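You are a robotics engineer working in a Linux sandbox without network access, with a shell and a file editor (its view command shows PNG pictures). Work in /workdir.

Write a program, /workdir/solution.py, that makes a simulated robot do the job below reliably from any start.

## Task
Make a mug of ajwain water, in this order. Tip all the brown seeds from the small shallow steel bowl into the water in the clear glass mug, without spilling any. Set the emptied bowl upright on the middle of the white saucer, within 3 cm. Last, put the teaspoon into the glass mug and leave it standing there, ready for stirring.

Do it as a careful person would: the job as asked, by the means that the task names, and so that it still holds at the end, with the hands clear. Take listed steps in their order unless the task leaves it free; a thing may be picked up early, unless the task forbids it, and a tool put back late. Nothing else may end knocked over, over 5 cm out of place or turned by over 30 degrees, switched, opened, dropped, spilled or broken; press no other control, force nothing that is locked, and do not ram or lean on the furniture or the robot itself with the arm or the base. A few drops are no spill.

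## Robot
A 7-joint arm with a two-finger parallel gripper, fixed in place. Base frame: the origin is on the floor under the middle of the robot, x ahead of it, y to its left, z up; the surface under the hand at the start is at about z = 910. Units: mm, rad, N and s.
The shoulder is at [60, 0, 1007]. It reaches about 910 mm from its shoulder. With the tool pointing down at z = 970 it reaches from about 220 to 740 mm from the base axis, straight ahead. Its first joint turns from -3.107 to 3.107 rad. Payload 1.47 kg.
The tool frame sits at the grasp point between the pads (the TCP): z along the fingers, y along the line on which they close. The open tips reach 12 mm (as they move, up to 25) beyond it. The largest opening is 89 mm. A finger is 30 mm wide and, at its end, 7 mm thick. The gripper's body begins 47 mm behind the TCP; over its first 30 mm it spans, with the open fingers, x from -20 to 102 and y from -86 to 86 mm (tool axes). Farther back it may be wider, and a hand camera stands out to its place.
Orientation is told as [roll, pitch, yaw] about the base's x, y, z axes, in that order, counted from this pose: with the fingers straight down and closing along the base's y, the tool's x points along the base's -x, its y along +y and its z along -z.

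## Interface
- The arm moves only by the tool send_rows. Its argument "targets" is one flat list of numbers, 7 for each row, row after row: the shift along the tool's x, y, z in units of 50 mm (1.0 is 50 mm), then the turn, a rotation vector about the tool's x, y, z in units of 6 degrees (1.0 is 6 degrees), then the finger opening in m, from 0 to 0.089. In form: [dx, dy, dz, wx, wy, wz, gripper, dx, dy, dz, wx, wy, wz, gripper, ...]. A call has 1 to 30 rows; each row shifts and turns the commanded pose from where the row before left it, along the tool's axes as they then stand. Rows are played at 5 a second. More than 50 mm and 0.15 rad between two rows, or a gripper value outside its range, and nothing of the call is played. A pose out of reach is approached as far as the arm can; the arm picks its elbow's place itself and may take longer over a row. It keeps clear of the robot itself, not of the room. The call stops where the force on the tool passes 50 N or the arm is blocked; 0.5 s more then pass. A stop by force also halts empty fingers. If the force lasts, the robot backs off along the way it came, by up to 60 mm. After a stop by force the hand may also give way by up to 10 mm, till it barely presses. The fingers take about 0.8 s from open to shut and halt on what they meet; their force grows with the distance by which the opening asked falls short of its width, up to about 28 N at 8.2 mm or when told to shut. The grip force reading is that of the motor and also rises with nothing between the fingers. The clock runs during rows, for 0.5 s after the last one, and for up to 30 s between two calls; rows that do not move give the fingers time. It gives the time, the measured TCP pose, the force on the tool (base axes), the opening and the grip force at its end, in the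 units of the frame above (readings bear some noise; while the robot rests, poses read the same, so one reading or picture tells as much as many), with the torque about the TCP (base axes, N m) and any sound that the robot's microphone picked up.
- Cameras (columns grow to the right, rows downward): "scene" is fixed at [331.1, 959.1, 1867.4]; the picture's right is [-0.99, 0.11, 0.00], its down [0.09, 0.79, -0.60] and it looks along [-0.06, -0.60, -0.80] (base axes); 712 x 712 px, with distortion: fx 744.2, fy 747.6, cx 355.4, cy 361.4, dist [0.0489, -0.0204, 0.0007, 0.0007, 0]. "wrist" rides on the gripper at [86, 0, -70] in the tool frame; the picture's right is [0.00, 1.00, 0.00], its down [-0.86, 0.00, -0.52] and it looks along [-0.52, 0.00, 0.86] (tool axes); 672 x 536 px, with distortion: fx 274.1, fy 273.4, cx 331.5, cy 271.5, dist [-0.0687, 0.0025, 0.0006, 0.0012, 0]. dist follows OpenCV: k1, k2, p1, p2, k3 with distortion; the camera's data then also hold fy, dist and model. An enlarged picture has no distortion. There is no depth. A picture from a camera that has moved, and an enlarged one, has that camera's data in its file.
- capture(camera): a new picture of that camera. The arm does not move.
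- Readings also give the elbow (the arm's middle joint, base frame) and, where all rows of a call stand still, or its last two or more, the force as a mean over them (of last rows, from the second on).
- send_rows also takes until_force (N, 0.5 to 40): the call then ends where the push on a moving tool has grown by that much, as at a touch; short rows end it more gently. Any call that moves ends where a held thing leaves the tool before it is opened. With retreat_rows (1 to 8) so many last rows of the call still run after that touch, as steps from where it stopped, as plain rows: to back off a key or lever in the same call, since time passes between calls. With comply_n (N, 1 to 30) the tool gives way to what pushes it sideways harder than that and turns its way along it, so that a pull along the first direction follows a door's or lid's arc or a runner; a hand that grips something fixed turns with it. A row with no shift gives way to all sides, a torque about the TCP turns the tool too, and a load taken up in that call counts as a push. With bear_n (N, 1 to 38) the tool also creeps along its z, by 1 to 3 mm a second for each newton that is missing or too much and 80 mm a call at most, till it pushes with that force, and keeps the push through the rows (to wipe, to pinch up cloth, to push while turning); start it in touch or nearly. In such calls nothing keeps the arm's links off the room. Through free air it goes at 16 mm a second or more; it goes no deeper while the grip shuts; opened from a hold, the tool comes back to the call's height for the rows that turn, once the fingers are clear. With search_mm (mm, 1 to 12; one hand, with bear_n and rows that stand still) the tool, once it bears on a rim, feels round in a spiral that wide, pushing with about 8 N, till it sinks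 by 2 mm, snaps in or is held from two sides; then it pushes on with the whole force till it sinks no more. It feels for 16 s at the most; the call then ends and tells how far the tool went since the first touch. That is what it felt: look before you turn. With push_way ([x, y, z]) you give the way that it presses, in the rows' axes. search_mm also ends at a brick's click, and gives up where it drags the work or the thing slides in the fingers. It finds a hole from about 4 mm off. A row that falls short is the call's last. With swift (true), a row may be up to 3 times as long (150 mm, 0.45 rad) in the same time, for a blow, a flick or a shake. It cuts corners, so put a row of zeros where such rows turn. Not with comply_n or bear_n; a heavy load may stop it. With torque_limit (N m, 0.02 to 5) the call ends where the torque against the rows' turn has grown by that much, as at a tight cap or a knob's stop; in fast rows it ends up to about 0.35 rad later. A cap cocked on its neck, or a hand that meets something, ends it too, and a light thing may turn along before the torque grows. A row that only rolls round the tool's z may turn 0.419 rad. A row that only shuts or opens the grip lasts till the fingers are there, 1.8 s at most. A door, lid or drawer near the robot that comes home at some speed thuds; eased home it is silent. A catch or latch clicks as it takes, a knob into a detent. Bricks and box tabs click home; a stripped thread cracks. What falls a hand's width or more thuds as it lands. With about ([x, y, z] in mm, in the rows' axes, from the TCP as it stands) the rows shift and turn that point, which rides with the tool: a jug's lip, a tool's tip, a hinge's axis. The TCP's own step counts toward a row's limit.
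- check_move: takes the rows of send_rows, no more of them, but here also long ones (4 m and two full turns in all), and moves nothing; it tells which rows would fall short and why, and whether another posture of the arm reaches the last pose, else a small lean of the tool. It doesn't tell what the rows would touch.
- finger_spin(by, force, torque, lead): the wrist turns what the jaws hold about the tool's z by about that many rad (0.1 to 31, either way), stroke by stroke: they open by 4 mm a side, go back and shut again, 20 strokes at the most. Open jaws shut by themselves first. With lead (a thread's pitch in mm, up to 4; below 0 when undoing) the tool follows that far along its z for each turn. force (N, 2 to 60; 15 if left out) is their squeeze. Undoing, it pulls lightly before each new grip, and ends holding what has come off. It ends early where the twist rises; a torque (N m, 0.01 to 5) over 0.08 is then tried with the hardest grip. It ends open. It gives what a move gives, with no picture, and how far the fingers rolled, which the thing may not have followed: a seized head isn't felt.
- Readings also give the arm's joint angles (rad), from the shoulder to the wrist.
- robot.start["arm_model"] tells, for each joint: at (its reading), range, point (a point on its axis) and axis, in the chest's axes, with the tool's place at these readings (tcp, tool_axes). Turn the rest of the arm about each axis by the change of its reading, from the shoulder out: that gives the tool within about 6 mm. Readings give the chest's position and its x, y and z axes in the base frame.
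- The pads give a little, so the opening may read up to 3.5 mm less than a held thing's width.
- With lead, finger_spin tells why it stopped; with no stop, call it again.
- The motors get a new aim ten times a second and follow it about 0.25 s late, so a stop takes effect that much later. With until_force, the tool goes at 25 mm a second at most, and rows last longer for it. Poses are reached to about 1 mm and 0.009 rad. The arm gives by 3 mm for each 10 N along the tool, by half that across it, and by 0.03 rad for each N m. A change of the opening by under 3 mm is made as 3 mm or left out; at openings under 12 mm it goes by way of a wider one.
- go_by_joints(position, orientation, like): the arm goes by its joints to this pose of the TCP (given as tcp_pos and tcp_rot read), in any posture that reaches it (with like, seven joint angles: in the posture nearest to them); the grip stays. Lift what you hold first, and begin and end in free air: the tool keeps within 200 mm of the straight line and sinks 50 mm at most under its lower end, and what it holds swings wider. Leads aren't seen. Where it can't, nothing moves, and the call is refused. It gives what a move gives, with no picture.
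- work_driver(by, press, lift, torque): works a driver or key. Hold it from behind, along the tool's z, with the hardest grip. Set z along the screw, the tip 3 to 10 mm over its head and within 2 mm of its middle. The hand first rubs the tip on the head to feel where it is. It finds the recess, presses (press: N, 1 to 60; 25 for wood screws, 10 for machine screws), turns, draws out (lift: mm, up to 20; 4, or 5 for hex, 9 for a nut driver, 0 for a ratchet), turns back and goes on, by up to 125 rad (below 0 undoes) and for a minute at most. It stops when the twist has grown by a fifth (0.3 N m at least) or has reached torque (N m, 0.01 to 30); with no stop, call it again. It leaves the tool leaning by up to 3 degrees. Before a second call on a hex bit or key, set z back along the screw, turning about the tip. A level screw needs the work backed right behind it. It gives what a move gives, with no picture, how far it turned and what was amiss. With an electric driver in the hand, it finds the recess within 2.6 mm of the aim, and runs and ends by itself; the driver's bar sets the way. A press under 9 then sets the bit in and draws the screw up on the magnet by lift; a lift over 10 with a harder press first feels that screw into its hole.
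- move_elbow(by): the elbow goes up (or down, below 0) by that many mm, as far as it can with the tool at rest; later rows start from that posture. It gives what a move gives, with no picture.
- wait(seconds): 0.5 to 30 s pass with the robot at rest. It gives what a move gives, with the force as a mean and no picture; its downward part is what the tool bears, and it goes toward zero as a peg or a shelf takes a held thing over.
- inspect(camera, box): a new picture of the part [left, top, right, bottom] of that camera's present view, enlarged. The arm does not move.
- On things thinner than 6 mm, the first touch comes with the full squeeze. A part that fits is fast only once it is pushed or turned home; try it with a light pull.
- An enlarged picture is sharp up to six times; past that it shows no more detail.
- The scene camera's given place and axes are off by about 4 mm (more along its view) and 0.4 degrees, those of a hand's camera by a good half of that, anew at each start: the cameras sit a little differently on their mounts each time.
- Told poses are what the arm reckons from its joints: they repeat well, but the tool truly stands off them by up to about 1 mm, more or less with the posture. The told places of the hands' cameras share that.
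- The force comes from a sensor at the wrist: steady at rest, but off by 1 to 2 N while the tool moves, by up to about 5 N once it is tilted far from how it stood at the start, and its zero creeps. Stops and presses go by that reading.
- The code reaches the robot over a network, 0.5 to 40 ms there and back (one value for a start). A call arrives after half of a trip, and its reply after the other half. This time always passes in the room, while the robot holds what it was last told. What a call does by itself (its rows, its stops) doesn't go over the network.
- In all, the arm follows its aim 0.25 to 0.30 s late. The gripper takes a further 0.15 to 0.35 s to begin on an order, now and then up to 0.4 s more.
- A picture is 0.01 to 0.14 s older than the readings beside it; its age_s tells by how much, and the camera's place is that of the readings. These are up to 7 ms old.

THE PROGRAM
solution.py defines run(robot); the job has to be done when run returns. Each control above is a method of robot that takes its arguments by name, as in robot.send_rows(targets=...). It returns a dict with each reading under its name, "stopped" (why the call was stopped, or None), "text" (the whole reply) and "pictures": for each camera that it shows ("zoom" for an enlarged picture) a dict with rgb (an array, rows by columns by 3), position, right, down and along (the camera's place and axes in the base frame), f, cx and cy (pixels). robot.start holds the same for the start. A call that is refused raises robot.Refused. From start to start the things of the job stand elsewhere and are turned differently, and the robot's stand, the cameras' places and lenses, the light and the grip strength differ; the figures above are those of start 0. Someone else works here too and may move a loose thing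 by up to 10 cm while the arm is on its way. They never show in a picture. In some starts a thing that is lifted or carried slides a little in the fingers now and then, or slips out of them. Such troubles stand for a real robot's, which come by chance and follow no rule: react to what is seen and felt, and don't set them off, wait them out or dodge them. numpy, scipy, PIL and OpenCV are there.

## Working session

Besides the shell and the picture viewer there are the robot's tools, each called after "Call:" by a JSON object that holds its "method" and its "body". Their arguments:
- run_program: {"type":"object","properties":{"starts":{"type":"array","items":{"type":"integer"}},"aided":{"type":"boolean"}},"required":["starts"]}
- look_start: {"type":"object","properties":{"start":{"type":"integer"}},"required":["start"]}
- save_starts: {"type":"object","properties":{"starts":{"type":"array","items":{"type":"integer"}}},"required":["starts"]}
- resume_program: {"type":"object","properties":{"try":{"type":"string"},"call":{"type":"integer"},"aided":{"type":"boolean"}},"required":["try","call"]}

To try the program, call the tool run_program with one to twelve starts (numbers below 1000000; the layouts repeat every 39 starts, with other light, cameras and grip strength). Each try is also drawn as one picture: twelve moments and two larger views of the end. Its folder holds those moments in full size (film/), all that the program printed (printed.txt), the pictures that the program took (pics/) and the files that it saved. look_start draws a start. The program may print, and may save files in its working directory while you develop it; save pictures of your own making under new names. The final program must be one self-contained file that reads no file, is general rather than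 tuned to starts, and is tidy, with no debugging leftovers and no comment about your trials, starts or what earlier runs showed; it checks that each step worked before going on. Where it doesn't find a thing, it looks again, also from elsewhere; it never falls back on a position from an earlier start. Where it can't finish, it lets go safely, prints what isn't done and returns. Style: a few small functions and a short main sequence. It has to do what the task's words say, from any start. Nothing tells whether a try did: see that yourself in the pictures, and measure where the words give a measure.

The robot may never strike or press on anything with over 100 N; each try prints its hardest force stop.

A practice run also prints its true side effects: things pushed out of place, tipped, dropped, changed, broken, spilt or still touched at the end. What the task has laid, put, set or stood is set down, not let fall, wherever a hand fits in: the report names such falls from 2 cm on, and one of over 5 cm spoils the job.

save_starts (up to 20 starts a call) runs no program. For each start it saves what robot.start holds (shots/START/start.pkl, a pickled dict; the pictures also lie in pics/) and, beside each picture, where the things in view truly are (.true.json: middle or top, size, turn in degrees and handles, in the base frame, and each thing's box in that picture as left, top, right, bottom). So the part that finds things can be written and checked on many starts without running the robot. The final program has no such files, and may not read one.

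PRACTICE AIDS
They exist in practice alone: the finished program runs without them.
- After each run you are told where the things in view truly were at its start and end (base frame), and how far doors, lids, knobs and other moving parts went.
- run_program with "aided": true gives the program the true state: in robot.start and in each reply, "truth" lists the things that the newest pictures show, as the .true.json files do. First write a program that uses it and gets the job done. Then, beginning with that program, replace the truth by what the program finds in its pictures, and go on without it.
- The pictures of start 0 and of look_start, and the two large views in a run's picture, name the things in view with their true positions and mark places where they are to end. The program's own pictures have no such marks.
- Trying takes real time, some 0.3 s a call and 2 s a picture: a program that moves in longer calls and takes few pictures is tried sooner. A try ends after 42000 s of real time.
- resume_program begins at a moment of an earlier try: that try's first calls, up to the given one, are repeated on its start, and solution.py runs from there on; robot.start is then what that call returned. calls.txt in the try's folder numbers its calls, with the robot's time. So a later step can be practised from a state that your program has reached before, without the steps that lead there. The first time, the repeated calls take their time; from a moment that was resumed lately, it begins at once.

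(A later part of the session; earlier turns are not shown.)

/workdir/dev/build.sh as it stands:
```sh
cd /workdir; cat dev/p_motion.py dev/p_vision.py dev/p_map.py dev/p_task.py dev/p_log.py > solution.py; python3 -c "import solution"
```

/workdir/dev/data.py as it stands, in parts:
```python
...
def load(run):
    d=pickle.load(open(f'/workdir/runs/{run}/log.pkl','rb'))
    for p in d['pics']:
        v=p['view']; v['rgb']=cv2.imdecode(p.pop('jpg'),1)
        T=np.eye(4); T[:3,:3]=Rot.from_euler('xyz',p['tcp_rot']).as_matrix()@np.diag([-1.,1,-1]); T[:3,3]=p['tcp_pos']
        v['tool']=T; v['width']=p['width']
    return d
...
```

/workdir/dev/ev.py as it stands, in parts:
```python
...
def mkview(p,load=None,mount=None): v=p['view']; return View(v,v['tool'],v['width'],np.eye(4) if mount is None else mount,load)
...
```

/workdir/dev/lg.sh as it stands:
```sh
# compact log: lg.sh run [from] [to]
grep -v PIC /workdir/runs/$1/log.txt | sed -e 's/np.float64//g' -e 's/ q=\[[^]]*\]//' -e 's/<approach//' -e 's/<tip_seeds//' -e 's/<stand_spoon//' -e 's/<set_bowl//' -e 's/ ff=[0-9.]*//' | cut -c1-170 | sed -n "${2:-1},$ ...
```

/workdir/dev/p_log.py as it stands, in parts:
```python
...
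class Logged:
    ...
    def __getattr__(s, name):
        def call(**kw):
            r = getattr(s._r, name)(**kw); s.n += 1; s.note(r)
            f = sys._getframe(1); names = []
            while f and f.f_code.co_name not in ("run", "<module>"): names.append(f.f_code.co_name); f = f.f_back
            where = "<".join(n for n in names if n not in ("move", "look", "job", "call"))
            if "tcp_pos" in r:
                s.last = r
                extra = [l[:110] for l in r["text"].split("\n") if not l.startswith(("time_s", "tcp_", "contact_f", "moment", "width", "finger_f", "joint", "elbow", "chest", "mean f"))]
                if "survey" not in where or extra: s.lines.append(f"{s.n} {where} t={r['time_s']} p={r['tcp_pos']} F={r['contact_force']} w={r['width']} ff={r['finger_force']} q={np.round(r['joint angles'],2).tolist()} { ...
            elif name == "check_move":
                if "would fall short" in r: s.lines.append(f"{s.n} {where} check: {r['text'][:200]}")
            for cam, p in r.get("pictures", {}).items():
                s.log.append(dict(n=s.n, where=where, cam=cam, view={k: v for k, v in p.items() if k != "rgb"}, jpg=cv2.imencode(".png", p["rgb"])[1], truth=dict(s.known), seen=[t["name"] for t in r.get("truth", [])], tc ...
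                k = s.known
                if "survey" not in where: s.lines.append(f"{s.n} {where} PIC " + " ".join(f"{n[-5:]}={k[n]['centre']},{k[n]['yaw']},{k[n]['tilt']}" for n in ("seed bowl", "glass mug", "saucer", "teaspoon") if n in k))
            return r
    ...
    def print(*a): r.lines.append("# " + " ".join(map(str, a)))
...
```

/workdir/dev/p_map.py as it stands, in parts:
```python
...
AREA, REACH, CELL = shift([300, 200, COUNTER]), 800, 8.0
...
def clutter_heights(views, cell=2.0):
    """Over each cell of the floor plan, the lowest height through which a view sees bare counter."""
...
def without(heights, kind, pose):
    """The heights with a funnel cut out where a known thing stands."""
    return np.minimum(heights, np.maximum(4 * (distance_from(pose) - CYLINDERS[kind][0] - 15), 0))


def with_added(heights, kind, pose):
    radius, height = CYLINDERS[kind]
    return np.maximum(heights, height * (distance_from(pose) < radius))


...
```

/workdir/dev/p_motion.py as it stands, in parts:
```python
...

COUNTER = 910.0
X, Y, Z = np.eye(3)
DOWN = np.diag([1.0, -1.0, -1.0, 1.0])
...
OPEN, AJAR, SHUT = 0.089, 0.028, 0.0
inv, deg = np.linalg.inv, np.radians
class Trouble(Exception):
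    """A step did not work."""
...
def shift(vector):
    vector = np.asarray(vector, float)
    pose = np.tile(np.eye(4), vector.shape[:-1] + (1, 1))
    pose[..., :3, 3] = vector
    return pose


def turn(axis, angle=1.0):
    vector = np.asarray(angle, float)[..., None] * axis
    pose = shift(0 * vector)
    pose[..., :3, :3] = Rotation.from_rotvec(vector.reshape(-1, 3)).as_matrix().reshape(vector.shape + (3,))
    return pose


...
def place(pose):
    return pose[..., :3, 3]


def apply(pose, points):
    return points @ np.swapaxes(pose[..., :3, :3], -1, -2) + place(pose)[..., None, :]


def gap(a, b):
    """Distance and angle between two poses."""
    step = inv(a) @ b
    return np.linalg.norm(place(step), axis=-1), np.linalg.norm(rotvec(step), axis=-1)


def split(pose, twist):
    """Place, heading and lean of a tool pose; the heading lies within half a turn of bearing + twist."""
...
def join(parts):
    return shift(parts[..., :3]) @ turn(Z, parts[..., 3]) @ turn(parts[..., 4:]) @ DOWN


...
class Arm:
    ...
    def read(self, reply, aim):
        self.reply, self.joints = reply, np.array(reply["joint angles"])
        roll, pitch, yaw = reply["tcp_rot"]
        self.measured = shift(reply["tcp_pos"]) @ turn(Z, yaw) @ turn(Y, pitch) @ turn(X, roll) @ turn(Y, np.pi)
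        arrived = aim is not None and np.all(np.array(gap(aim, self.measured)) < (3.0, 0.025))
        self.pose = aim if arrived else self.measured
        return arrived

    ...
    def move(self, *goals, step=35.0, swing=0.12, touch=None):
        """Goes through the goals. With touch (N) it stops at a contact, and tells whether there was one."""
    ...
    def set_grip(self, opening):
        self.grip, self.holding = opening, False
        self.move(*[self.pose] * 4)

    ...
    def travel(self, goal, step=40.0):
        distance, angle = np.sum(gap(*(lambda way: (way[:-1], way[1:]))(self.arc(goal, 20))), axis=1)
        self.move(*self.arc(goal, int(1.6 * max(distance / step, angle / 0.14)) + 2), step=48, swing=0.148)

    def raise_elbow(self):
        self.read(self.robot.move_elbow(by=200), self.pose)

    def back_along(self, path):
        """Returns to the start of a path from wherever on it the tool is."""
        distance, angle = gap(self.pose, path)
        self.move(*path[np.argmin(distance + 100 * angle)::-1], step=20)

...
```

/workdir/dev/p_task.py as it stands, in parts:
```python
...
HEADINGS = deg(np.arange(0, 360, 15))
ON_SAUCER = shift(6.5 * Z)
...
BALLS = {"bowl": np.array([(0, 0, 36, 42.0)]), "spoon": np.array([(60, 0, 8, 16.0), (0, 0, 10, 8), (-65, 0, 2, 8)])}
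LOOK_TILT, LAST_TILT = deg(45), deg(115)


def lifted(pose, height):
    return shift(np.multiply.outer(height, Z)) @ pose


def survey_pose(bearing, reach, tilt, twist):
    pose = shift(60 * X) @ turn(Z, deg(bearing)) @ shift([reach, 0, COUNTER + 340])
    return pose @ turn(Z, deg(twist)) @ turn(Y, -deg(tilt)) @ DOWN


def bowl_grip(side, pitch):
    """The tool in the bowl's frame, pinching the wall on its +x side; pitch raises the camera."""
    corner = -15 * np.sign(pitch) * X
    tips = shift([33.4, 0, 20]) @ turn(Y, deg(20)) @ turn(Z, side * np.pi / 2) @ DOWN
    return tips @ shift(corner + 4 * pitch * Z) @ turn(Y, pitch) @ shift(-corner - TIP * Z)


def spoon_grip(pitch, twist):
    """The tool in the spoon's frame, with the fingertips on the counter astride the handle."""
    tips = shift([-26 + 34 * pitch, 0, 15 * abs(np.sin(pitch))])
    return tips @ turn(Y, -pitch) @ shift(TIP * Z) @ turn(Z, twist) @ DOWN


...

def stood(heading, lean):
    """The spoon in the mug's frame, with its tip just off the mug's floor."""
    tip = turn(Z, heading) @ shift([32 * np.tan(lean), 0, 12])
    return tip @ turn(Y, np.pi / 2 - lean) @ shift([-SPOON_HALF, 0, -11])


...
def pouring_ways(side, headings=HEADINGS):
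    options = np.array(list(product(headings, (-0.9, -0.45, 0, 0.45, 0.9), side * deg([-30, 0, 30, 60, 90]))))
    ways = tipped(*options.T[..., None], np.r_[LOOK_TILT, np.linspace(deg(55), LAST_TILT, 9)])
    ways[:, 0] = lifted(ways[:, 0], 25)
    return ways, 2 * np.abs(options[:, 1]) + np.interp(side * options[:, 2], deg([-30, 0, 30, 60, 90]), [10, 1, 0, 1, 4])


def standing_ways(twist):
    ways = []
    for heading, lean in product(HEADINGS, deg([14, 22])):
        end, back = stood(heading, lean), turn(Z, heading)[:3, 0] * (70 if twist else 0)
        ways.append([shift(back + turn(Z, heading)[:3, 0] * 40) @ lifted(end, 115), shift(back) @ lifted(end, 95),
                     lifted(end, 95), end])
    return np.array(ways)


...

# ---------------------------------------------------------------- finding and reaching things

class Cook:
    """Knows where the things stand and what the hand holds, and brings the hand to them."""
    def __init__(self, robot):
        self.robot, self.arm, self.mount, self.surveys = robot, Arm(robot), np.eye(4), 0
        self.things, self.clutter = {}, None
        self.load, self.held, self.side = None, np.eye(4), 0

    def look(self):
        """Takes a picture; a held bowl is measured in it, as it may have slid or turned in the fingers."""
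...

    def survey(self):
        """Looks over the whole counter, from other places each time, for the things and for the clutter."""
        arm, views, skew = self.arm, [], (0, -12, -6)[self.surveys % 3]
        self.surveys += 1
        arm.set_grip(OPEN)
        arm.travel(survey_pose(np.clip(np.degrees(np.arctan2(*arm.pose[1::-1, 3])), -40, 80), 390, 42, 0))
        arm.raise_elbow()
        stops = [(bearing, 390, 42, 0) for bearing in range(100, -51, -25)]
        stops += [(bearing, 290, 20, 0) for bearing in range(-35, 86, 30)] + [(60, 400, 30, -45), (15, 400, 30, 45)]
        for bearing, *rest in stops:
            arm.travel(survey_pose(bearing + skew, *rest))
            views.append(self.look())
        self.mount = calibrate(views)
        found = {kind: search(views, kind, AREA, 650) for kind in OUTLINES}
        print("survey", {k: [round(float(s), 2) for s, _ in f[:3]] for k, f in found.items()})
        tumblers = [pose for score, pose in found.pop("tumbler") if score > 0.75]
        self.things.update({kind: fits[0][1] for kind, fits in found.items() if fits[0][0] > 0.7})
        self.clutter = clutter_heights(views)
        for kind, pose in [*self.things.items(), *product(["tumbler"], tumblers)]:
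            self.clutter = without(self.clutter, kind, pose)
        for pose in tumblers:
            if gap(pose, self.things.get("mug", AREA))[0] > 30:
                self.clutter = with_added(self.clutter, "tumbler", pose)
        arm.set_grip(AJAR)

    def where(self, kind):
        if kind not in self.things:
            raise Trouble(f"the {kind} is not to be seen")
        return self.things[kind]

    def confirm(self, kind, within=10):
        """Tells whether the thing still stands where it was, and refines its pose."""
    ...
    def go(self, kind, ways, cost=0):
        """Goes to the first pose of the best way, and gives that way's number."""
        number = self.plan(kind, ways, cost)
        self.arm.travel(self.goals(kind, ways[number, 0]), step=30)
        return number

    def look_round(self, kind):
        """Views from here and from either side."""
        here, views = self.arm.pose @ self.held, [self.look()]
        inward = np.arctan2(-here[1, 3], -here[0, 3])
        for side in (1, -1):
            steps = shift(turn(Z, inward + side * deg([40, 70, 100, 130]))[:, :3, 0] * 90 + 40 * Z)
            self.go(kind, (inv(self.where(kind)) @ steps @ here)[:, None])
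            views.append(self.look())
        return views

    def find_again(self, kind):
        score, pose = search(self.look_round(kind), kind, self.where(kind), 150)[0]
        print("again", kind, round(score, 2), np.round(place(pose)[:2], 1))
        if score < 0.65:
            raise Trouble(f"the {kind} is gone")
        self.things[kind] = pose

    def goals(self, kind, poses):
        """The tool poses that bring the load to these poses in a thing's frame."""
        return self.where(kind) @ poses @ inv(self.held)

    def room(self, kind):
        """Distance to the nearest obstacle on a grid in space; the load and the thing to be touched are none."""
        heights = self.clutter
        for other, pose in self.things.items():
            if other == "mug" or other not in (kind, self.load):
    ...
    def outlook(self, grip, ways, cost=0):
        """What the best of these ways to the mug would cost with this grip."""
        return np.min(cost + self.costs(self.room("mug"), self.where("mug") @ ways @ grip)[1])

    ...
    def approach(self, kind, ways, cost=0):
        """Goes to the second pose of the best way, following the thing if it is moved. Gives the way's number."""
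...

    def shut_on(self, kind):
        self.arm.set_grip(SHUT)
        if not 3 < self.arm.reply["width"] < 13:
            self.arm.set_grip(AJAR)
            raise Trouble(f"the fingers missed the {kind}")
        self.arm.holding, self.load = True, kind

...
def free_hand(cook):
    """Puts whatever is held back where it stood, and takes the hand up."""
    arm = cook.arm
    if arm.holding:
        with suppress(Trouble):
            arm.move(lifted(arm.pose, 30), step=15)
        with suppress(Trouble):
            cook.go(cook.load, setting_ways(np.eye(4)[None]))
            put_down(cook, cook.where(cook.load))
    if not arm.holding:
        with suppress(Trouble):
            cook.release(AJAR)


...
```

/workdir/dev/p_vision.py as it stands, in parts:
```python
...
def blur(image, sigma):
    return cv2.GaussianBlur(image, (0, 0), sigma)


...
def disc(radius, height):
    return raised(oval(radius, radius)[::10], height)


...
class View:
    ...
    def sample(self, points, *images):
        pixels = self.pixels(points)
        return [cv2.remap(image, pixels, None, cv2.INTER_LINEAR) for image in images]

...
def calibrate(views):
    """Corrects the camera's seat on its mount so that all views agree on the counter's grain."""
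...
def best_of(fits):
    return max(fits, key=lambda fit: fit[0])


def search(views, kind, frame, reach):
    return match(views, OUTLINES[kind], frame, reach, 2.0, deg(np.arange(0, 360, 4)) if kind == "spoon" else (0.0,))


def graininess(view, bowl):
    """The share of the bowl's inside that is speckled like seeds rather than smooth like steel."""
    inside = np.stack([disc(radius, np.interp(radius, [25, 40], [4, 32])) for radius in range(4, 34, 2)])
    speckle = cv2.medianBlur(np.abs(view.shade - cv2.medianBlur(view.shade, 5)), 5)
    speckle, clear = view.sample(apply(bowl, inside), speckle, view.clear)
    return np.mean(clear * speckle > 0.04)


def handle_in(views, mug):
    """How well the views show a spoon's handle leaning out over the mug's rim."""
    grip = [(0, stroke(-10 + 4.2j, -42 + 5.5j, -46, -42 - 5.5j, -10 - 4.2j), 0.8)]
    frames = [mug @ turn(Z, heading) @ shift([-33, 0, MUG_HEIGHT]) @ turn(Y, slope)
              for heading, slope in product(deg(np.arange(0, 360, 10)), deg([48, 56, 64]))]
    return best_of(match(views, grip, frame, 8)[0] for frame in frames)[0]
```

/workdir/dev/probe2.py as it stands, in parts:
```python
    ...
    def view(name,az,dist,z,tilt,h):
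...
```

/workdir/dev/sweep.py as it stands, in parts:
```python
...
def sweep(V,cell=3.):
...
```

```bash
cd /workdir; python3 - <<'E'
v=open('dev/p_vision.py').read()
a=v.index("def graininess"); b=v.index("def handle_in")
v=v[:a]+'''def seeds_in(view, bowl):
    """How brown and speckled the inside of the bowl is, at the places where it is most so."""
    inside = np.stack([disc(radius, np.interp(radius, [25, 40], [4, 32])) for radius in range(4, 34, 2)])
    red, _, blue = np.moveaxis(np.log(blur(view.colour, 2) + 10), -1, 0)
    speckle = blur(np.abs(view.shade - cv2.medianBlur(view.shade, 5)), 2)
    return np.percentile(view.sample(apply(bowl, inside), speckle * (red - blue))[0], 95)


'''+v[b:]
open('dev/p_vision.py','w').write(v)

m=open('dev/p_motion.py').read()
m=m.replace('''    def raise_elbow(self):''','''    def withdraw(self):
        """Takes the hand up and inward, as far as it will go, without turning it."""
        with suppress(Trouble):
            self.move(lifted(self.pose, 50), step=15)
        x, y, z = place(self.pose)
        inward = min(500 / np.hypot(x, y), 1) - 1
        with suppress(Trouble):
            self.move(shift([inward * x, inward * y, HIGH - z]) @ self.pose)

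    def raise_elbow(self):''')
m=m.replace("COUNTER = 910.0\n","COUNTER, HIGH = 910.0, 1250.0\n")
m=m.replace('''        self.move(*path[np.argmin(distance + 100 * angle)::-1], step=20)''','''        with suppress(Trouble):
            self.move(*path[np.argmin(distance + 100 * angle)::-1], step=20)''')
m=m.replace('''def turn(axis''','''def lifted(pose, height):
    return shift(np.multiply.outer(height, Z)) @ pose


def turn(axis''')
open('dev/p_motion.py','w').write(m)

t=open('dev/p_task.py').read()
t=t.replace('''def lifted(pose, height):
    return shift(np.multiply.outer(height, Z)) @ pose


''','')
t=t.replace("shift([reach, 0, COUNTER + 340])","shift([reach, 0, HIGH])")
a=t.index("def standing_ways"); b=t.index("# ---------------------------------------------------------------- finding")
t=t[:a]+'''def standing_ways(pitch, twist):
    """The mug is looked at with the hand pitched forward, and from the side if the handle would hide it."""
    looks = [[(70, side, 115), (45, side, 105)] for side in (90, -90)] if twist else [[(40, 0, 115), (0, 0, 95)]]
    pitched, ways = spoon_grip(deg(30), twist) @ inv(spoon_grip(pitch, twist)), []
    for heading, lean, offsets in product(HEADINGS, deg([14, 22]), looks):
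        end = stood(lean)
        ways.append(turn(Z, heading) @ [*shift(offsets) @ end @ pitched, lifted(end, 95), end])
    return np.array(ways)


def setting_ways(ends):
    return np.stack([lifted(ends, 115), lifted(ends, 50), ends], 1)


'''+t[b:]
t=t.replace('''def stood(heading, lean):''','''def stood(lean):''').replace('''    tip = turn(Z, heading) @ shift([32 * np.tan(lean), 0, 12])
    return tip @ turn(Y, np.pi / 2 - lean)''','''    return shift([32 * np.tan(lean), 0, 12]) @ turn(Y, np.pi / 2 - lean)''')
t=t.replace("self.load, self.held, self.side = None, np.eye(4), 0","self.load, self.style, self.gripped, self.held = None, None, np.eye(4), np.eye(4)")
a=t.index("    def survey(self):"); b=t.index("    def where(self")
t=t[:a]+'''    def sweep(self):
        """Views of the whole counter, from other places each time."""
        arm, views, skew = self.arm, [], (0, -12, -6)[self.surveys % 3]
        self.surveys += 1
        arm.set_grip(OPEN)
        arm.travel(survey_pose(np.clip(np.degrees(np.arctan2(*arm.pose[1::-1, 3])), -40, 80), 390, 42, 0))
        arm.raise_elbow()
        for bearing, *rest in SURVEY_STOPS:
            arm.travel(survey_pose(bearing + skew, *rest))
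            views.append(self.look())
        arm.set_grip(AJAR)
        self.mount = calibrate(views)
        return views

    def survey(self):
        """Finds the things and the clutter round them, and gives the views."""
        views = self.sweep()
        for kind in ("bowl", "mug", "saucer", "spoon"):
            last = self.things.get(kind, np.eye(4))
            fits = [(score + 0.1 * (gap(pose, last)[0] < 20), pose) for score, pose in search(views, kind, AREA, 650)
                    if np.hypot(*place(pose)[:2]) < 900]
            print("survey", kind, [(round(float(s), 2), *place(p)[:2].astype(int).tolist()) for s, p in fits[:2]])
            if fits and best_of(fits)[0] > 0.72:
                self.things[kind] = best_of(fits)[1]
        tumblers = [pose for score, pose in search(views, "tumbler", AREA, 650) if score > 0.75]
        self.clutter = clutter_heights(views)
        for kind, pose in [*self.things.items(), *product(["tumbler"], tumblers)]:
            self.clutter = without(self.clutter, kind, pose)
        for pose in tumblers:
            if gap(pose, self.things.get("mug", AREA))[0] > 30:
                self.clutter = with_added(self.clutter, "tumbler", pose)
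        return views

'''+t[b:]
t=t.replace('''LOOK_TILT, LAST_TILT =''','''SURVEY_STOPS = [*((bearing, 390, 42, 0) for bearing in range(100, -51, -25)),
                *((bearing, 290, 20, 0) for bearing in range(-35, 86, 30)), (60, 400, 30, -45), (15, 400, 30, 45)]
LOOK_TILT, LAST_TILT =''')
a=t.index("    def look_round(self"); b=t.index("    def goals(self")
t=t[:a]+'''    def find_again(self, kind):
        """Looks for a thing that has been moved, from here and from either side."""
        here, views = self.arm.pose @ self.held, [self.look()]
        inward = np.arctan2(-here[1, 3], -here[0, 3])
        for side in (1, -1):
            steps = shift(turn(Z, inward + side * deg([40, 70, 100, 130]))[:, :3, 0] * 90 + 40 * Z)
            self.go(kind, (inv(self.where(kind)) @ steps @ here)[:, None])
            views.append(self.look())
        score, pose = search(views, kind, self.where(kind), 150)[0]
        print("again", kind, round(score, 2), np.round(place(pose)[:2], 1))
        if score < 0.65:
            raise Trouble(f"the {kind} is gone")
        self.things[kind] = pose

'''+t[b:]
a=t.index("    def shut_on(self")
t=t[:a]+'''    def pick_up(self, kind, grip, style):
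        """Shuts the fingers on a thing and lifts it."""
        self.arm.set_grip(SHUT)
        if not 3 < self.arm.reply["width"] < 13:
            raise Trouble(f"the fingers missed the {kind}")
        self.arm.holding, self.load, self.style = True, kind, style
        self.held = self.gripped = inv(grip)
        self.arm.move(lifted(self.arm.pose, 115), step=15)

    def put_down(self, seat):
        """Lowers the load from above a seat till that takes its weight, and lets go."""
        end = seat @ inv(self.held)
        self.arm.move(lifted(end, 18), step=10)
        if not self.arm.move(lifted(end, -12), step=2, touch=2):
            raise Trouble(f"nothing took the weight of the {self.load}")
        self.things[self.load] = seat
        self.release(AJAR)

    def release(self, opening):
        self.arm.set_grip(opening)
        self.load, self.held = None, np.eye(4)
        self.arm.move(self.arm.pose @ shift(-45 * Z), step=12)

    def free_hand(self):
        """Puts whatever is held back where it stood, and takes the hand away."""
        if self.arm.holding:
            self.arm.withdraw()
            with suppress(Trouble):
                self.go(self.load, setting_ways(np.eye(4)[None]))
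                self.put_down(self.where(self.load))
        if not self.arm.holding:
            with suppress(Trouble):
                self.release(AJAR)
        self.arm.withdraw()


# ---------------------------------------------------------------- the job

def take_bowl(cook, to_pour):
    styles = list(product((1, -1), deg([0, 15, 30])))
    grips = np.array([turn(Z, HEADINGS) @ bowl_grip(*style) for style in styles]).reshape(-1, 4, 4)
    cost = [60 * pitch ** 2 + (cook.outlook(bowl_grip(side, pitch), *pouring_ways(side)) if to_pour else 0)
            for side, pitch in styles]
    print("styles", np.round(cost))
    ways = np.stack([lifted(grips, 115), grips @ shift(-45 * Z), grips], 1)
    number = cook.approach("bowl", ways, np.repeat(cost, len(HEADINGS)))
    if cook.arm.move(cook.goals("bowl", grips[number]), step=5, touch=4):
        raise Trouble("the fingers met something on their way to the bowl")
    style = styles[number // len(HEADINGS)]
    cook.pick_up("bowl", bowl_grip(*style), style)
    print("seeds", seeds_in(cook.look(), cook.arm.measured @ cook.held))


def tip_seeds(cook):
    arm = cook.arm
    if cook.load != "bowl":
        take_bowl(cook, to_pour=True)
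    ways, cost = pouring_ways(cook.style[0])
    number = cook.approach("mug", ways, cost)
    path = cook.goals("mug", ways[number])
    try:
        arm.move(*path[1:], swing=0.035)
        arm.move(*[path[-1]] * 5)
    finally:
        arm.back_along(path)
    seeds = seeds_in(cook.look(), arm.measured @ cook.held)
    print("seeds", seeds)
    if seeds > 0.02:
        raise Trouble("seeds are left in the bowl")


def set_bowl(cook):
    if cook.load != "bowl":
        take_bowl(cook, to_pour=False)
    ways = setting_ways(ON_SAUCER @ turn(Z, HEADINGS))
    number = cook.approach("saucer", ways)
    cook.put_down(cook.where("saucer") @ ways[number, -1])
    cook.arm.move(lifted(cook.arm.pose, 60))
    if not (cook.confirm("bowl", 25) and cook.confirm("saucer", 25)):
        raise Trouble("the bowl is not to be seen on the saucer")
    if gap(cook.where("bowl"), cook.where("saucer") @ ON_SAUCER)[0] > 20:
        raise Trouble("the bowl is off the saucer's middle")


def take_spoon(cook):
    arm, styles = cook.arm, list(product(deg([30, 15, 0, -15]), (0, np.pi)))
    grips = np.array([spoon_grip(*style) for style in styles])
    cost = np.array([twist - 3 * pitch + cook.outlook(grip, standing_ways(pitch, twist))
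                     for (pitch, twist), grip in zip(styles, grips)])
    print("styles", np.round(cost))
    number = cook.approach("spoon", np.stack([lifted(grips, 115), lifted(grips, 35), grips], 1), cost)
    grip = cook.goals("spoon", grips[number])
    early = arm.move(lifted(grip, 6), step=5, touch=4)
    if early or not arm.move(lifted(grip, -5), step=1.5, touch=2.5):
        raise Trouble("the fingertips did not reach the counter beside the spoon")
    cook.pick_up("spoon", grips[number], styles[number])


def lower_spoon(cook):
    arm, ways = cook.arm, standing_ways(*cook.style)
    number = cook.approach("mug", ways)
    over, end = cook.goals("mug", ways[number, 2:])
    arm.move(over, step=15)
    if arm.move(end, step=4, touch=2.5) and gap(arm.pose, end)[0] > 12:
        arm.move(over, step=15)
        raise Trouble("the spoon met something on its way into the mug")
    del cook.things["spoon"]
    cook.release(0.02)
    arm.withdraw()


def stand_spoon(cook):
    if "spoon" in cook.things:
        if cook.load != "spoon":
            take_spoon(cook)
        lower_spoon(cook)
    score = handle_in(cook.survey(), cook.where("mug"))
    print("SL handle", round(score, 2))
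    if score < 0.0:
        raise Trouble("no spoon is to be seen in the mug")


def job(robot):
    cook = Cook(robot)
    robot.cook = cook
    for step in (tip_seeds, set_bowl, stand_spoon):
        for attempt in range(8):
            try:
                if (attempt or not cook.things) and not cook.load:
                    cook.survey()
                step(cook)
                break
            except Trouble as trouble:
                print("SL Trouble:", step.__name__, trouble)
                cook.free_hand()
        else:
            print("Not done", step.__name__)
            return
'''
open('dev/p_task.py','w').write(t)
l=open('dev/p_log.py').read()
l=l.replace('n not in ("move", "look", "job", "call")','n not in ("move", "look", "job", "call", "sweep", "approach", "go")')
open('dev/p_log.py','w').write(l)
E
sh dev/build.sh; cat > /tmp/g.py <<'E'
PARTS=('p_motion.py','p_vision.py','p_map.py','p_task.py')
import sys; sys.path.insert(0,'/workdir/dev')
from ev import *
print(standing_ways(0.2,np.pi).shape,standing_ways(0.2,0).shape)
for run in sys.argv[1:]:
    d=load(run); print(run,[round(float(seeds_in(v,v.tool@p['held'])),4) for p in d['pics'] if p['load']=='bowl' and 'survey' not in p['where'] for v in [mkview(p,mount=p['mount'])]])
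E
python3 /tmp/g.py 014_start39 014_start40 014_start41 014_start42 014_start47 014_start55
```

```text
(96, 4, 4, 4) (48, 4, 4, 4)
014_start39 [0.1066, 0.1067, 0.1016, 0.1123, 0.0033, 0.0037, 0.0006, 0.0006]
014_start40 [0.0624, 0.0617, 0.0675, 0.077, 0.0032, 0.0071, 0.0005, 0.0005]
014_start41 [0.0583, 0.0589, 0.0502, 0.0562, 0.0048, 0.001, 0.001, 0.0008]
014_start42 [0.0958, 0.0963, 0.0746, 0.0887, 0.0001, -0.001, -0.0007, -0.0006]
014_start47 [0.0881, 0.0899, 0.0839, 0.079, 0.0197, 0.0094, 0.0098, 0.0086]
014_start55 [0.1185, 0.1188, 0.0892, 0.1028, 0.0101, 0.0022, 0.0021, 0.0013, 0.0025, 0.0121, 0.0011, 0.0014, 0.0017]
```

```bash
cd /workdir; sed -i 's/if seeds > 0.02:/if seeds > 0.025:/' dev/p_task.py; sh dev/build.sh; cat > dev/sum.py <<'E'
import sys,glob,re
for d in sorted(glob.glob(f'/workdir/runs/{sys.argv[1]}_start*'),key=lambda s:int(s.split('start')[1])):
    L=[l[2:].strip() for l in open(d+'/log.txt') if l.startswith('# ')]
    o=d.split('start')[1]+':'
    for k in ('bowl','mug','saucer','spoon'):
        s=[eval(l.split(' ',2)[2]) for l in L if l.startswith('survey '+k)]
        s=[x for x in s if x]
        o+=f" {k[:2]} "+','.join(f"{x[0][0]:.2f}/{x[1][0] if len(x)>1 else 0:.2f}".replace('0.','.') for x in (s[:1]+s[-1:] if k!='spoon' else s))
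    o+='\n    conf '+' '.join(f"{l.split()[1][:2]}{float(l.split()[2]):.2f}".replace('0.','.') for l in L if l.startswith('confirm'))
    o+=' | held '+' '.join(f"{min(float(l.split()[1]) for l in L if l.startswith('held')):.2f}" for _ in [0])
    o+=' | seeds '+' '.join(f"{float(l.split()[1]):.3f}" for l in L if l.startswith('seeds'))
    o+=' | eff '+' '.join(f"{float(l.split()[6]):.0f}"+('*'+l.split()[4] if l.split()[4]!='0' else '') for l in L if l.startswith('plan'))
    print(o)
E
```

```text
(no output)
```

Call:
{"method": "run_program", "body": {"starts": [39,43,44,45,46,48,49,55], "aided": true}}

```text
start 39: the program ran to its end; ended at 276 s after 162 calls; force stops 0; side effects: none; picture: runs/015_start39/film.png
truly, at the start (base frame, mm): seed bowl middle [455.0, 293.0, 929.0], turned 157.0 degrees; glass mug middle [265.0, 366.0, 955.0], turned 163.0 degrees; saucer middle [145.0, 677.0, 920.0], turned -132.0 degrees; teaspoon middle [617.0, 47.0, 918.0], turned -163.0 degrees
truly, at the end (base frame, mm): seed bowl middle [143.0, 678.0, 936.0], turned 111.0 degrees; glass mug middle [264.0, 366.0, 955.0], turned 164.0 degrees; saucer middle [145.0, 677.0, 920.0], turned -132.0 degrees; teaspoon middle [264.0, 362.0, 978.0], turned 0.0 degrees
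truly, parts that move: kitchen scale tare button slides from 0 (shut) to 2 (open) mm: -0 at the start, -0 to -0 on the way, -0 at the end; grinder dial turns from 0 (shut) to 144 (open) degrees: 0 at the start, 0 to 0 on the way, 0 at the end; narrow unit drawer slides from 0 (shut) to 475 (open) mm: 0 at the start, 0 to 0 on the way, 0 at the end; induction plate heat dial turns from 210 (shut) to 0 (open) degrees: 210 at the start, 210 to 210 on the way, 210 at the end; kettle switch turns from 0 (shut) to 14 (open) degrees: 0 at the start, 0 to 0 on the way, 0 at the end
# SL Trouble: stand_spoon the fingers missed the spoon
# SL handle 0.67

start 43: the program ran to its end; ended at 374 s after 211 calls; force stops 0; side effects: none; picture: runs/015_start43/film.png
truly, at the start (base frame, mm): seed bowl middle [552.0, 469.0, 929.0], turned 104.0 degrees; glass mug middle [314.0, 555.0, 955.0], turned 77.0 degrees; saucer middle [-1.0, 521.0, 920.0], turned -172.0 degrees; teaspoon middle [362.0, 156.0, 918.0], turned -141.0 degrees
truly, at the end (base frame, mm): seed bowl middle [-4.0, 518.0, 936.0], turned 151.0 degrees; glass mug middle [314.0, 555.0, 955.0], turned 77.0 degrees; saucer middle [-1.0, 521.0, 920.0], turned -172.0 degrees; teaspoon middle [302.0, 552.0, 978.0], turned -56.0 degrees; glass mug top [311.0, 540.0, 919.0], turned 77.0 degrees; steel tumbler middle [640.0, 244.0, 957.0], turned -45.0 degrees
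truly, parts that move: kettle switch turns from 0 (shut) to 14 (open) degrees: 0 at the start, 0 to 0 on the way, 0 at the end; kettle lid turns from 0 (shut) to 82 (open) degrees: -0 at the start, -0 to -0 on the way, -0 at the end; grinder dial turns from 0 (shut) to 144 (open) degrees: 0 at the start, 0 to 0 on the way, 0 at the end; kitchen scale tare button slides from 0 (shut) to 2 (open) mm: -0 at the start, -0 to -0 on the way, -0 at the end
# SL Trouble: stand_spoon the fingers missed the spoon
# SL Trouble: stand_spoon it slipped out of the fingers
# SL handle 0.94

start 44: the program ran to its end; ended at 208 s after 118 calls; force stops 0; side effects: none; picture: runs/015_start44/film.png
truly, at the start (base frame, mm): seed bowl middle [525.0, 234.0, 929.0], turned 82.0 degrees; glass mug middle [461.0, 404.0, 955.0], turned -165.0 degrees; saucer middle [145.0, 526.0, 920.0], turned -56.0 degrees; teaspoon middle [668.0, -8.0, 918.0], turned 98.0 degrees
truly, at the end (base frame, mm): seed bowl middle [145.0, 527.0, 936.0], turned -127.0 degrees; glass mug middle [461.0, 404.0, 955.0], turned -165.0 degrees; saucer middle [145.0, 526.0, 920.0], turned -56.0 degrees; teaspoon middle [490.0, 409.0, 978.0], turned -180.0 degrees; glass mug top [476.0, 408.0, 919.0], turned -165.0 degrees; steel tumbler middle [711.0, 244.0, 957.0], turned -45.0 degrees
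truly, parts that move: kettle switch turns from 0 (shut) to 14 (open) degrees: 0 at the start, 0 to 0 on the way, 0 at the end; kettle lid turns from 0 (shut) to 82 (open) degrees: -0 at the start, -0 to -0 on the way, -0 at the end; grinder dial turns from 0 (shut) to 144 (open) degrees: 0 at the start, 0 to 0 on the way, 0 at the end; kitchen scale tare button slides from 0 (shut) to 2 (open) mm: -0 at the start, -0 to -0 on the way, -0 at the end; induction plate heat dial turns from 210 (shut) to 0 (open) degrees: 210 at the start, 210 to 210 on the way, 210 at the end
# SL handle 1.09

start 45: the program ran to its end; ended at 198 s after 117 calls; force stops 0; side effects: none; picture: runs/015_start45/film.png
truly, at the start (base frame, mm): seed bowl middle [616.0, 276.0, 929.0], turned -14.0 degrees; glass mug middle [365.0, 343.0, 955.0], turned 50.0 degrees; saucer middle [173.0, 313.0, 920.0], turned -141.0 degrees; teaspoon middle [667.0, -36.0, 918.0], turned -32.0 degrees; glass mug top [356.0, 332.0, 919.0], turned 50.0 degrees
truly, at the end (base frame, mm): seed bowl middle [174.0, 313.0, 936.0], turned -30.0 degrees; glass mug middle [365.0, 343.0, 955.0], turned 50.0 degrees; saucer middle [173.0, 313.0, 920.0], turned -141.0 degrees; teaspoon middle [346.0, 343.0, 978.0], turned -47.0 degrees; glass mug top [356.0, 332.0, 919.0], turned 50.0 degrees; steel tumbler middle [711.0, 174.0, 957.0], turned -45.0 degrees
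truly, parts that move: kettle switch turns from 0 (shut) to 14 (open) degrees: 0 at the start, 0 to 0 on the way, 0 at the end; kettle lid turns from 0 (shut) to 82 (open) degrees: -0 at the start, -0 to -0 on the way, -0 at the end; grinder dial turns from 0 (shut) to 144 (open) degrees: 0 at the start, 0 to 0 on the way, 0 at the end; kitchen scale tare button slides from 0 (shut) to 2 (open) mm: -0 at the start, -0 to -0 on the way, -0 at the end; induction plate heat dial turns from 210 (shut) to 0 (open) degrees: 210 at the start, 210 to 210 on the way, 210 at the end
# SL handle 0.76

start 46: the program ran to its end; ended at 209 s after 130 calls; force stops 0; side effects: none; picture: runs/015_start46/film.png
truly, at the start (base frame, mm): seed bowl middle [406.0, 384.0, 929.0], turned -2.0 degrees; glass mug middle [288.0, 284.0, 955.0], turned -115.0 degrees; saucer middle [19.0, 527.0, 920.0], turned 48.0 degrees; teaspoon middle [629.0, 166.0, 918.0], turned -85.0 degrees
truly, at the end (base frame, mm): seed bowl middle [19.0, 525.0, 936.0], turned 89.0 degrees; glass mug middle [288.0, 284.0, 955.0], turned -115.0 degrees; saucer middle [19.0, 527.0, 920.0], turned 48.0 degrees; teaspoon middle [280.0, 296.0, 978.0], turned -4.0 degrees; steel tumbler middle [711.0, 244.0, 957.0], turned -45.0 degrees
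truly, parts that move: kettle switch turns from 0 (shut) to 14 (open) degrees: 0 at the start, 0 to 0 on the way, 0 at the end; grinder dial turns from 0 (shut) to 144 (open) degrees: 0 at the start, 0 to 0 on the way, 0 at the end; kettle lid turns from 0 (shut) to 82 (open) degrees: -0 at the start, -0 to -0 on the way, -0 at the end; kitchen scale tare button slides from 0 (shut) to 2 (open) mm: -0 at the start, -0 to -0 on the way, -0 at the end; top drawer slides from 0 (shut) to 475 (open) mm: 0 at the start, 0 to 0 on the way, 0 at the end
# SL handle 0.75

start 48: the program ran to its end; ended at 276 s after 179 calls; force stops 0; side effects: none; picture: runs/015_start48/film.png
truly, at the start (base frame, mm): seed bowl middle [356.0, 202.0, 929.0], turned 13.0 degrees; glass mug middle [516.0, 434.0, 955.0], turned -61.0 degrees; saucer middle [69.0, 535.0, 920.0], turned -112.0 degrees; teaspoon middle [614.0, 268.0, 918.0], turned -34.0 degrees; glass mug top [509.0, 447.0, 919.0], turned -61.0 degrees
truly, at the end (base frame, mm): seed bowl middle [70.0, 532.0, 936.0], turned 151.0 degrees; glass mug middle [516.0, 434.0, 955.0], turned -61.0 degrees; saucer middle [70.0, 535.0, 920.0], turned -113.0 degrees; teaspoon middle [510.0, 462.0, 978.0], turned -97.0 degrees; glass mug top [509.0, 447.0, 919.0], turned -61.0 degrees; steel tumbler middle [746.0, 209.0, 957.0], turned -45.0 degrees
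truly, parts that move: kettle switch turns from 0 (shut) to 14 (open) degrees: 0 at the start, 0 to 0 on the way, 0 at the end; grinder dial turns from 0 (shut) to 144 (open) degrees: 0 at the start, 0 to 0 on the way, 0 at the end; kitchen scale tare button slides from 0 (shut) to 2 (open) mm: -0 at the start, -0 to -0 on the way, -0 at the end; kettle lid turns from 0 (shut) to 82 (open) degrees: -0 at the start, -0 to -0 on the way, -0 at the end
# SL Trouble: set_bowl it slipped out of the fingers
# SL handle 1.1

start 49: the program ran to its end; ended at 192 s after 116 calls; force stops 0; side effects: none; picture: runs/015_start49/film.png
truly, at the start (base frame, mm): seed bowl middle [612.0, 417.0, 929.0], turned -177.0 degrees; glass mug middle [292.0, 331.0, 955.0], turned 79.0 degrees; saucer middle [126.0, 508.0, 920.0], turned 149.0 degrees; teaspoon middle [631.0, 261.0, 918.0], turned 47.0 degrees
truly, at the end (base frame, mm): seed bowl middle [126.0, 507.0, 936.0], turned -147.0 degrees; glass mug middle [292.0, 331.0, 955.0], turned 79.0 degrees; saucer middle [126.0, 508.0, 920.0], turned 149.0 degrees; teaspoon middle [274.0, 314.0, 978.0], turned 2.0 degrees; glass mug top [289.0, 316.0, 919.0], turned 79.0 degrees; steel tumbler middle [711.0, 244.0, 957.0], turned -45.0 degrees
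truly, parts that move: kettle switch turns from 0 (shut) to 14 (open) degrees: 0 at the start, 0 to 0 on the way, 0 at the end; grinder dial turns from 0 (shut) to 144 (open) degrees: 0 at the start, 0 to 0 on the way, 0 at the end; kitchen scale tare button slides from 0 (shut) to 2 (open) mm: -0 at the start, -0 to -0 on the way, -0 at the end
# SL handle 0.77

start 55: the program ran to its end; ended at 133 s after 92 calls; force stops 0; side effects: seed bowl tipped; seed bowl is still touched; picture: runs/015_start55/film.png
truly, at the start (base frame, mm): seed bowl middle [711.0, 403.0, 929.0], turned -151.0 degrees; glass mug middle [507.0, 637.0, 955.0], turned -136.0 degrees; saucer middle [280.0, 595.0, 920.0], turned -134.0 degrees; teaspoon middle [557.0, 317.0, 918.0], turned 163.0 degrees; glass mug top [518.0, 647.0, 919.0], turned -136.0 degrees
truly, at the end (base frame, mm): seed bowl middle [302.0, 418.0, 1192.0], turned -167.0 degrees; glass mug middle [507.0, 637.0, 955.0], turned -136.0 degrees; saucer middle [280.0, 595.0, 920.0], turned -134.0 degrees; teaspoon middle [557.0, 317.0, 918.0], turned 163.0 degrees; glass mug top [518.0, 647.0, 919.0], turned -136.0 degrees
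truly, parts that move: kettle switch turns from 0 (shut) to 14 (open) degrees: 0 at the start, 0 to 0 on the way, 0 at the end; kettle lid turns from 0 (shut) to 82 (open) degrees: -0 at the start, -0 to -0 on the way, -0 at the end; grinder dial turns from 0 (shut) to 144 (open) degrees: 0 at the start, 0 to 0 on the way, 0 at the end
# SL Trouble: tip_seeds the arm fell short of its aim
# SL Trouble: tip_seeds there is no free way to the mug
# SL Trouble: tip_seeds there is no free way to the mug
# SL Trouble: tip_seeds there is no free way to the mug
# SL Trouble: tip_seeds there is no free way to the mug
# SL Trouble: tip_seeds there is no free way to the mug
# SL Trouble: tip_seeds there is no free way to the mug
# SL Trouble: tip_seeds there is no free way to the mug
# Not done tip_seeds
```

```bash
cd /workdir; python3 dev/sum.py 015; for s in 39 43 48; do echo == $s; sh dev/lg.sh 015_start$s | grep -B6 'SL Trouble' | cut -c1-150; done; echo == 55; grep -v PIC runs/015_start55/log.txt | sed -n 6,42p | sed -e 's/ F=.*w=/ w=/' -e 's/ ff=[0-9.]*//'| cut -c1-230
```

```text
39: bo 1.04/.52,1.00/.00 mu 1.20/.00,1.04/.48 sa 1.10/.30,1.19/.30 sp .86/.59,.82/.62,.55/.00
    conf bo.94 bo1.04 mu1.17 mu1.21 sa1.10 sa1.10 bo.95 sa1.10 sp.92 sp1.03 sp.87 sp1.02 mu1.05 mu.88 | held 0.79 | seeds 0.136 0.010 | eff 6 6 5 25 21 49
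43: bo 1.05/.56,1.05/.56 mu 1.01/.00,.95/.70 sa 1.10/.51,1.19/.53 sp .93/.67,.79/.66,1.01/.71,.68/.00
    conf bo1.08 bo1.08 mu1.08 mu1.15 sa1.09 sa1.09 bo.96 sa1.09 sp.94 sp1.03 sp.91 sp.87 sp.96 sp.88 mu1.05 mu.98 | held 0.89 | seeds 0.111 0.003 | eff 6 7 5 17 18 17 38*1
44: bo 1.04/.58,1.01/.61 mu 1.08/.00,.79/.65 sa 1.10/.00,1.19/.00 sp 1.07/.67,.68/.59
    conf bo1.07 bo1.07 mu1.41 mu1.19 sa1.03 sa1.10 bo1.03 sa1.09 sp1.01 sp.99 mu.81 mu.91 | held 0.86 | seeds 0.078 0.002 | eff 6 7 5 17 38
45: bo 1.06/.60,1.07/.62 mu 1.16/.35,1.09/.78 sa 1.08/.60,1.17/.58 sp .95/.68,.69/.67
    conf bo1.07 bo1.08 mu1.00 mu.85 sa1.10 sa1.08 bo1.01 sa1.08 sp1.12 sp1.11 mu1.03 mu.98 | held 0.63 | seeds 0.062 -0.000 | eff 6 6 5 16 37
46: bo 1.06/.59,1.03/.59 mu 1.31/.00,.94/.61 sa 1.09/.00,1.16/.00 sp 1.00/.66,.68/.60
    conf bo.93 bo1.01 mu1.15 mu1.28 sa1.01 sa1.07 bo1.03 sa1.02 sp.99 sp.31 sp1.12 sp1.02 mu.91 mu.88 | held 0.68 | seeds 0.089 0.001 | eff 8 7 5 59 1 0 40 38
48: bo 1.05/.60,1.01/.57 mu 1.03/.65,.80/.68 sa 1.10/.00,1.20/.00 sp 1.04/.70,1.14/.70,.68/.62
    conf bo.88 bo.99 mu1.47 mu1.26 sa1.10 sa1.11 bo.86 bo.85 bo.83 sa1.10 sa1.09 bo.92 sa1.10 sp1.11 sp1.05 mu.67 mu1.02 | held 0.67 | seeds 0.074 0.003 0.001 | eff 6 7 4 18 1 0 20 6 18 37
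49: bo 1.05/.59,1.02/.54 mu 1.25/.00,.99/.68 sa 1.10/.00,1.19/.00 sp .96/.66,.69/.58
    conf bo1.07 bo1.09 mu.96 mu.92 sa1.10 sa1.08 bo.90 sa1.10 sp.75 sp.82 mu.88 mu1.03 | held 0.85 | seeds 0.091 0.003 | eff 6 6 5 18 38
55: bo 1.05/.45,1.05/.45 mu .96/.00,.96/.00 sa 1.10/.00,1.10/.00 sp .94/.62
    conf bo1.07 bo1.09 mu1.38 | held 0.85 | seeds 0.112 | eff 6 26
== 39
# confirm spoon 0.92 [616.4  46.5] 2.2
68 take_spoon t=119.8 p=[639.5, 52.1, 974.4] F=[0.9, 0.7, 0.0] w=28.0 
# confirm spoon 1.03 [617.2  43.6] 3.0
70 take_spoon t=121.6 p=[639.8, 50.4, 944.8] F=[0.5, 0.5, 0.0] w=28.0 
71 take_spoon t=123.5 p=[639.9, 50.2, 938.2] F=[0.2, 0.3, 0.3] w=28.0 ['stopped in row 7: the force on the tool changed by as much as was asked; the c
72 set_grip<pick_up<take_spoon t=125.3 p=[639.9, 50.2, 938.2] F=[0.6, 0.4, -0.1] w=0.0 
# SL Trouble: stand_spoon the fingers missed the spoon
== 43
# confirm spoon 0.94 [363.1 153.9] 2.2
68 take_spoon t=131.7 p=[379.3, 167.5, 972.8] F=[-0.4, -0.3, 0.3] w=28.1 
# confirm spoon 1.03 [365.9 147.2] 7.3
70 take_spoon t=133.5 p=[381.7, 160.1, 943.8] F=[-0.3, -0.2, 0.2] w=28.1 
71 take_spoon t=135.2 p=[382.1, 160.0, 939.5] F=[-0.4, -0.1, 0.8] w=28.1 ['stopped in row 5: the force on the tool changed by as much as was asked; th
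72 set_grip<pick_up<take_spoon t=137.1 p=[382.1, 160.0, 939.5] F=[-0.2, 0.1, 0.2] w=0.0 
# SL Trouble: stand_spoon the fingers missed the spoon
--
114 take_spoon t=215.3 p=[415.0, 111.5, 972.5] F=[0.4, 0.1, -0.1] w=28.3 
# confirm spoon 0.87 [396.4  97.6] 1.4
116 take_spoon t=217.2 p=[414.4, 113.1, 943.8] F=[0.0, 0.1, 0.2] w=28.3 
117 take_spoon t=219.0 p=[415.2, 113.1, 938.5] F=[-0.2, -0.1, 0.8] w=28.3 ['stopped in row 6: the force on the tool changed by as much as was asked; t
118 set_grip<pick_up<take_spoon t=220.9 p=[415.2, 113.0, 938.6] F=[0.2, -0.1, 0.5] w=8.5 
119 pick_up<take_spoon t=222.3 p=[414.4, 113.0, 1002.2] F=[0.3, -0.4, 0.3] w=0.0 ['stopped in row 5: the held thing left the tool; the commanded pose 
# SL Trouble: stand_spoon it slipped out of the fingers
== 48
# held 0.96 [ 0.   0.9 15.7] 0.0
# confirm saucer 1.1 [ 70. 536.] 0.0
55 set_bowl t=99.8 p=[113.3, 547.3, 1026.4] F=[0.0, 0.2, -0.1] w=5.5 
# held 0.97 [ 1.   0.9 13.7] 0.0
# confirm saucer 1.11 [ 70. 536.] 0.0
57 put_down t=100.7 p=[113.0, 545.8, 1008.6] F=[-0.1, 0.2, 0.0] w=0.0 ['stopped in row 3: the held thing left the tool; the commanded pose is now the 
# SL Trouble: set_bowl it slipped out of the fingers
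== 55
# styles [182.  29.  31.  61.  27.  29.]
# plan bowl 107 tried 0 effort 5.7 total 32.6
35 travel<take_bowl<tip_seeds t=73.6 p=[667.5, 405.1, 1070.4] w=28.1 q=[0.66, 0.62, -0.08, 1.04, -0.04, 1.07, -0.74] 
# confirm bowl 1.07 [709. 404.] 2.2
37 take_bowl<tip_seeds t=75.2 p=[648.3, 399.5, 996.5] w=28.1 q=[0.7, 0.53, -0.12, 1.39, -0.04, 0.8, -0.71] 
# confirm bowl 1.09 [710. 404.] 1.0
39 take_bowl<tip_seeds t=77.7 p=[667.0, 406.6, 956.2] w=28.1 q=[0.69, 0.63, -0.1, 1.34, -0.04, 0.75, -0.72] 
40 set_grip<pick_up<take_bowl<tip_seeds t=79.7 p=[667.0, 406.5, 956.1] w=6.3 q=[0.69, 0.63, -0.1, 1.34, -0.04, 0.75, -0.72] 
41 pick_up<take_bowl<tip_seeds t=82.0 p=[667.0, 406.9, 1071.1] w=6.3 q=[0.67, 0.62, -0.09, 1.03, -0.04, 1.07, -0.74] 
# held 0.94 [-1.1  0.9  2.1] 0.0
# seeds 0.112463176
# plan mug 210 tried 0 effort 25.6 total 35.6
44 travel<tip_seeds t=87.1 p=[461.4, 683.4, 1118.4] w=5.9 q=[0.91, 0.81, 0.12, 0.73, 0.28, 0.99, -0.05] 
# held 0.85 [-0.   0.9 12.3] 12.0
# confirm mug 1.38 [519. 646.] 3.0
46 tip_seeds t=88.2 p=[468.9, 676.2, 1108.8] w=5.9 q=[0.86, 0.98, 0.23, 0.44, 0.25, 1.18, -0.04] ['out of reach, approached as far as the arm can: row 2 (row 2: the arm is stretched; short by 11.0 mm and 0.087']
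# SL Trouble: tip_seeds the arm fell short of its aim
47 withdraw<free_hand t=88.9 p=[468.0, 675.6, 1111.7] w=5.6 q=[0.86, 0.99, 0.24, 0.42, 0.24, 1.19, -0.03] ['out of reach, approached as far as the arm can: row 1 (row 1: the arm is stretched; short by 10.0 mm and 0.0 r']
48 withdraw<free_hand t=92.6 p=[284.7, 412.1, 1249.2] w=5.6 q=[0.44, -0.4, 0.3, 1.85, 0.68, 1.23, -0.27] 
49 withdraw<free_hand t=94.1 p=[284.7, 412.1, 1298.4] w=5.6 q=[0.43, -0.34, 0.3, 1.66, 0.64, 1.34, -0.2] 
50 withdraw<free_hand t=95.8 p=[285.4, 411.3, 1249.7] w=5.6 q=[0.44, -0.4, 0.3, 1.85, 0.68, 1.23, -0.27] 
51 can_follow<plan<tip_seeds check: would fall short: row 6, 7, 8, 9, 10 (row 6: the arm is stretched; short by 16.0 mm and 0.122 rad; another posture of the arm reaches the last pose)
52 can_follow<plan<tip_seeds check: would fall short: row 6, 7, 8, 9, 10 (row 6: the arm is stretched; short by 16.0 mm and 0.122 rad; another posture of the arm reaches the last pose)
# SL Trouble: tip_seeds there is no free way to the mug
53 withdraw<free_hand t=97.7 p=[285.2, 411.2, 1299.4] w=5.0 q=[0.44, -0.34, 0.3, 1.66, 0.64, 1.34, -0.2] 
54 withdraw<free_hand t=98.6 p=[284.5, 410.8, 1249.4] w=5.0 q=[0.45, -0.4, 0.3, 1.85, 0.68, 1.23, -0.27] 
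55 withdraw<free_hand t=100.2 p=[284.6, 411.1, 1298.7] w=5.0 q=[0.44, -0.34, 0.3, 1.66, 0.64, 1.34, -0.19] 
56 withdraw<free_hand t=101.1 p=[285.2, 411.3, 1249.3] w=5.0 q=[0.45, -0.4, 0.3, 1.85, 0.68, 1.23, -0.27] 
57 can_follow<plan<tip_seeds check: would fall short: row 6, 7, 8, 9, 10 (row 6: the arm is stretched; short by 15.0 mm and 0.122 rad; another posture of the arm reaches the last pose)
58 can_follow<plan<tip_seeds check: would fall short: row 6, 7, 8, 9, 10 (row 6: the arm is stretched; short by 15.0 mm and 0.122 rad; another posture of the arm reaches the last pose)
# SL Trouble: tip_seeds there is no free way to the mug
59 withdraw<free_hand t=102.9 p=[285.0, 411.5, 1299.2] w=4.0 q=[0.44, -0.33, 0.29, 1.66, 0.63, 1.34, -0.19] 
60 withdraw<free_hand t=103.9 p=[285.1, 411.5, 1249.8] w=4.0 q=[0.46, -0.4, 0.29, 1.85, 0.67, 1.23, -0.27] 
61 withdraw<free_hand t=105.4 p=[284.7, 411.7, 1298.6] w=4.0 q=[0.45, -0.34, 0.29, 1.66, 0.63, 1.34, -0.19] 
62 withdraw<free_hand t=106.4 p=[284.4, 410.8, 1249.3] w=4.0 q=[0.46, -0.4, 0.29, 1.85, 0.67, 1.23, -0.27] 
63 can_follow<plan<tip_seeds check: would fall short: row 6, 7, 8, 9, 10 (row 6: the arm is stretched; short by 16.0 mm and 0.122 rad; another posture of the arm reaches the last pose)
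64 can_follow<plan<tip_seeds check: would fall short: row 6, 7, 8, 9, 10 (row 6: the arm is stretched; short by 16.0 mm and 0.122 rad; another posture of the arm reaches the last pose)
```

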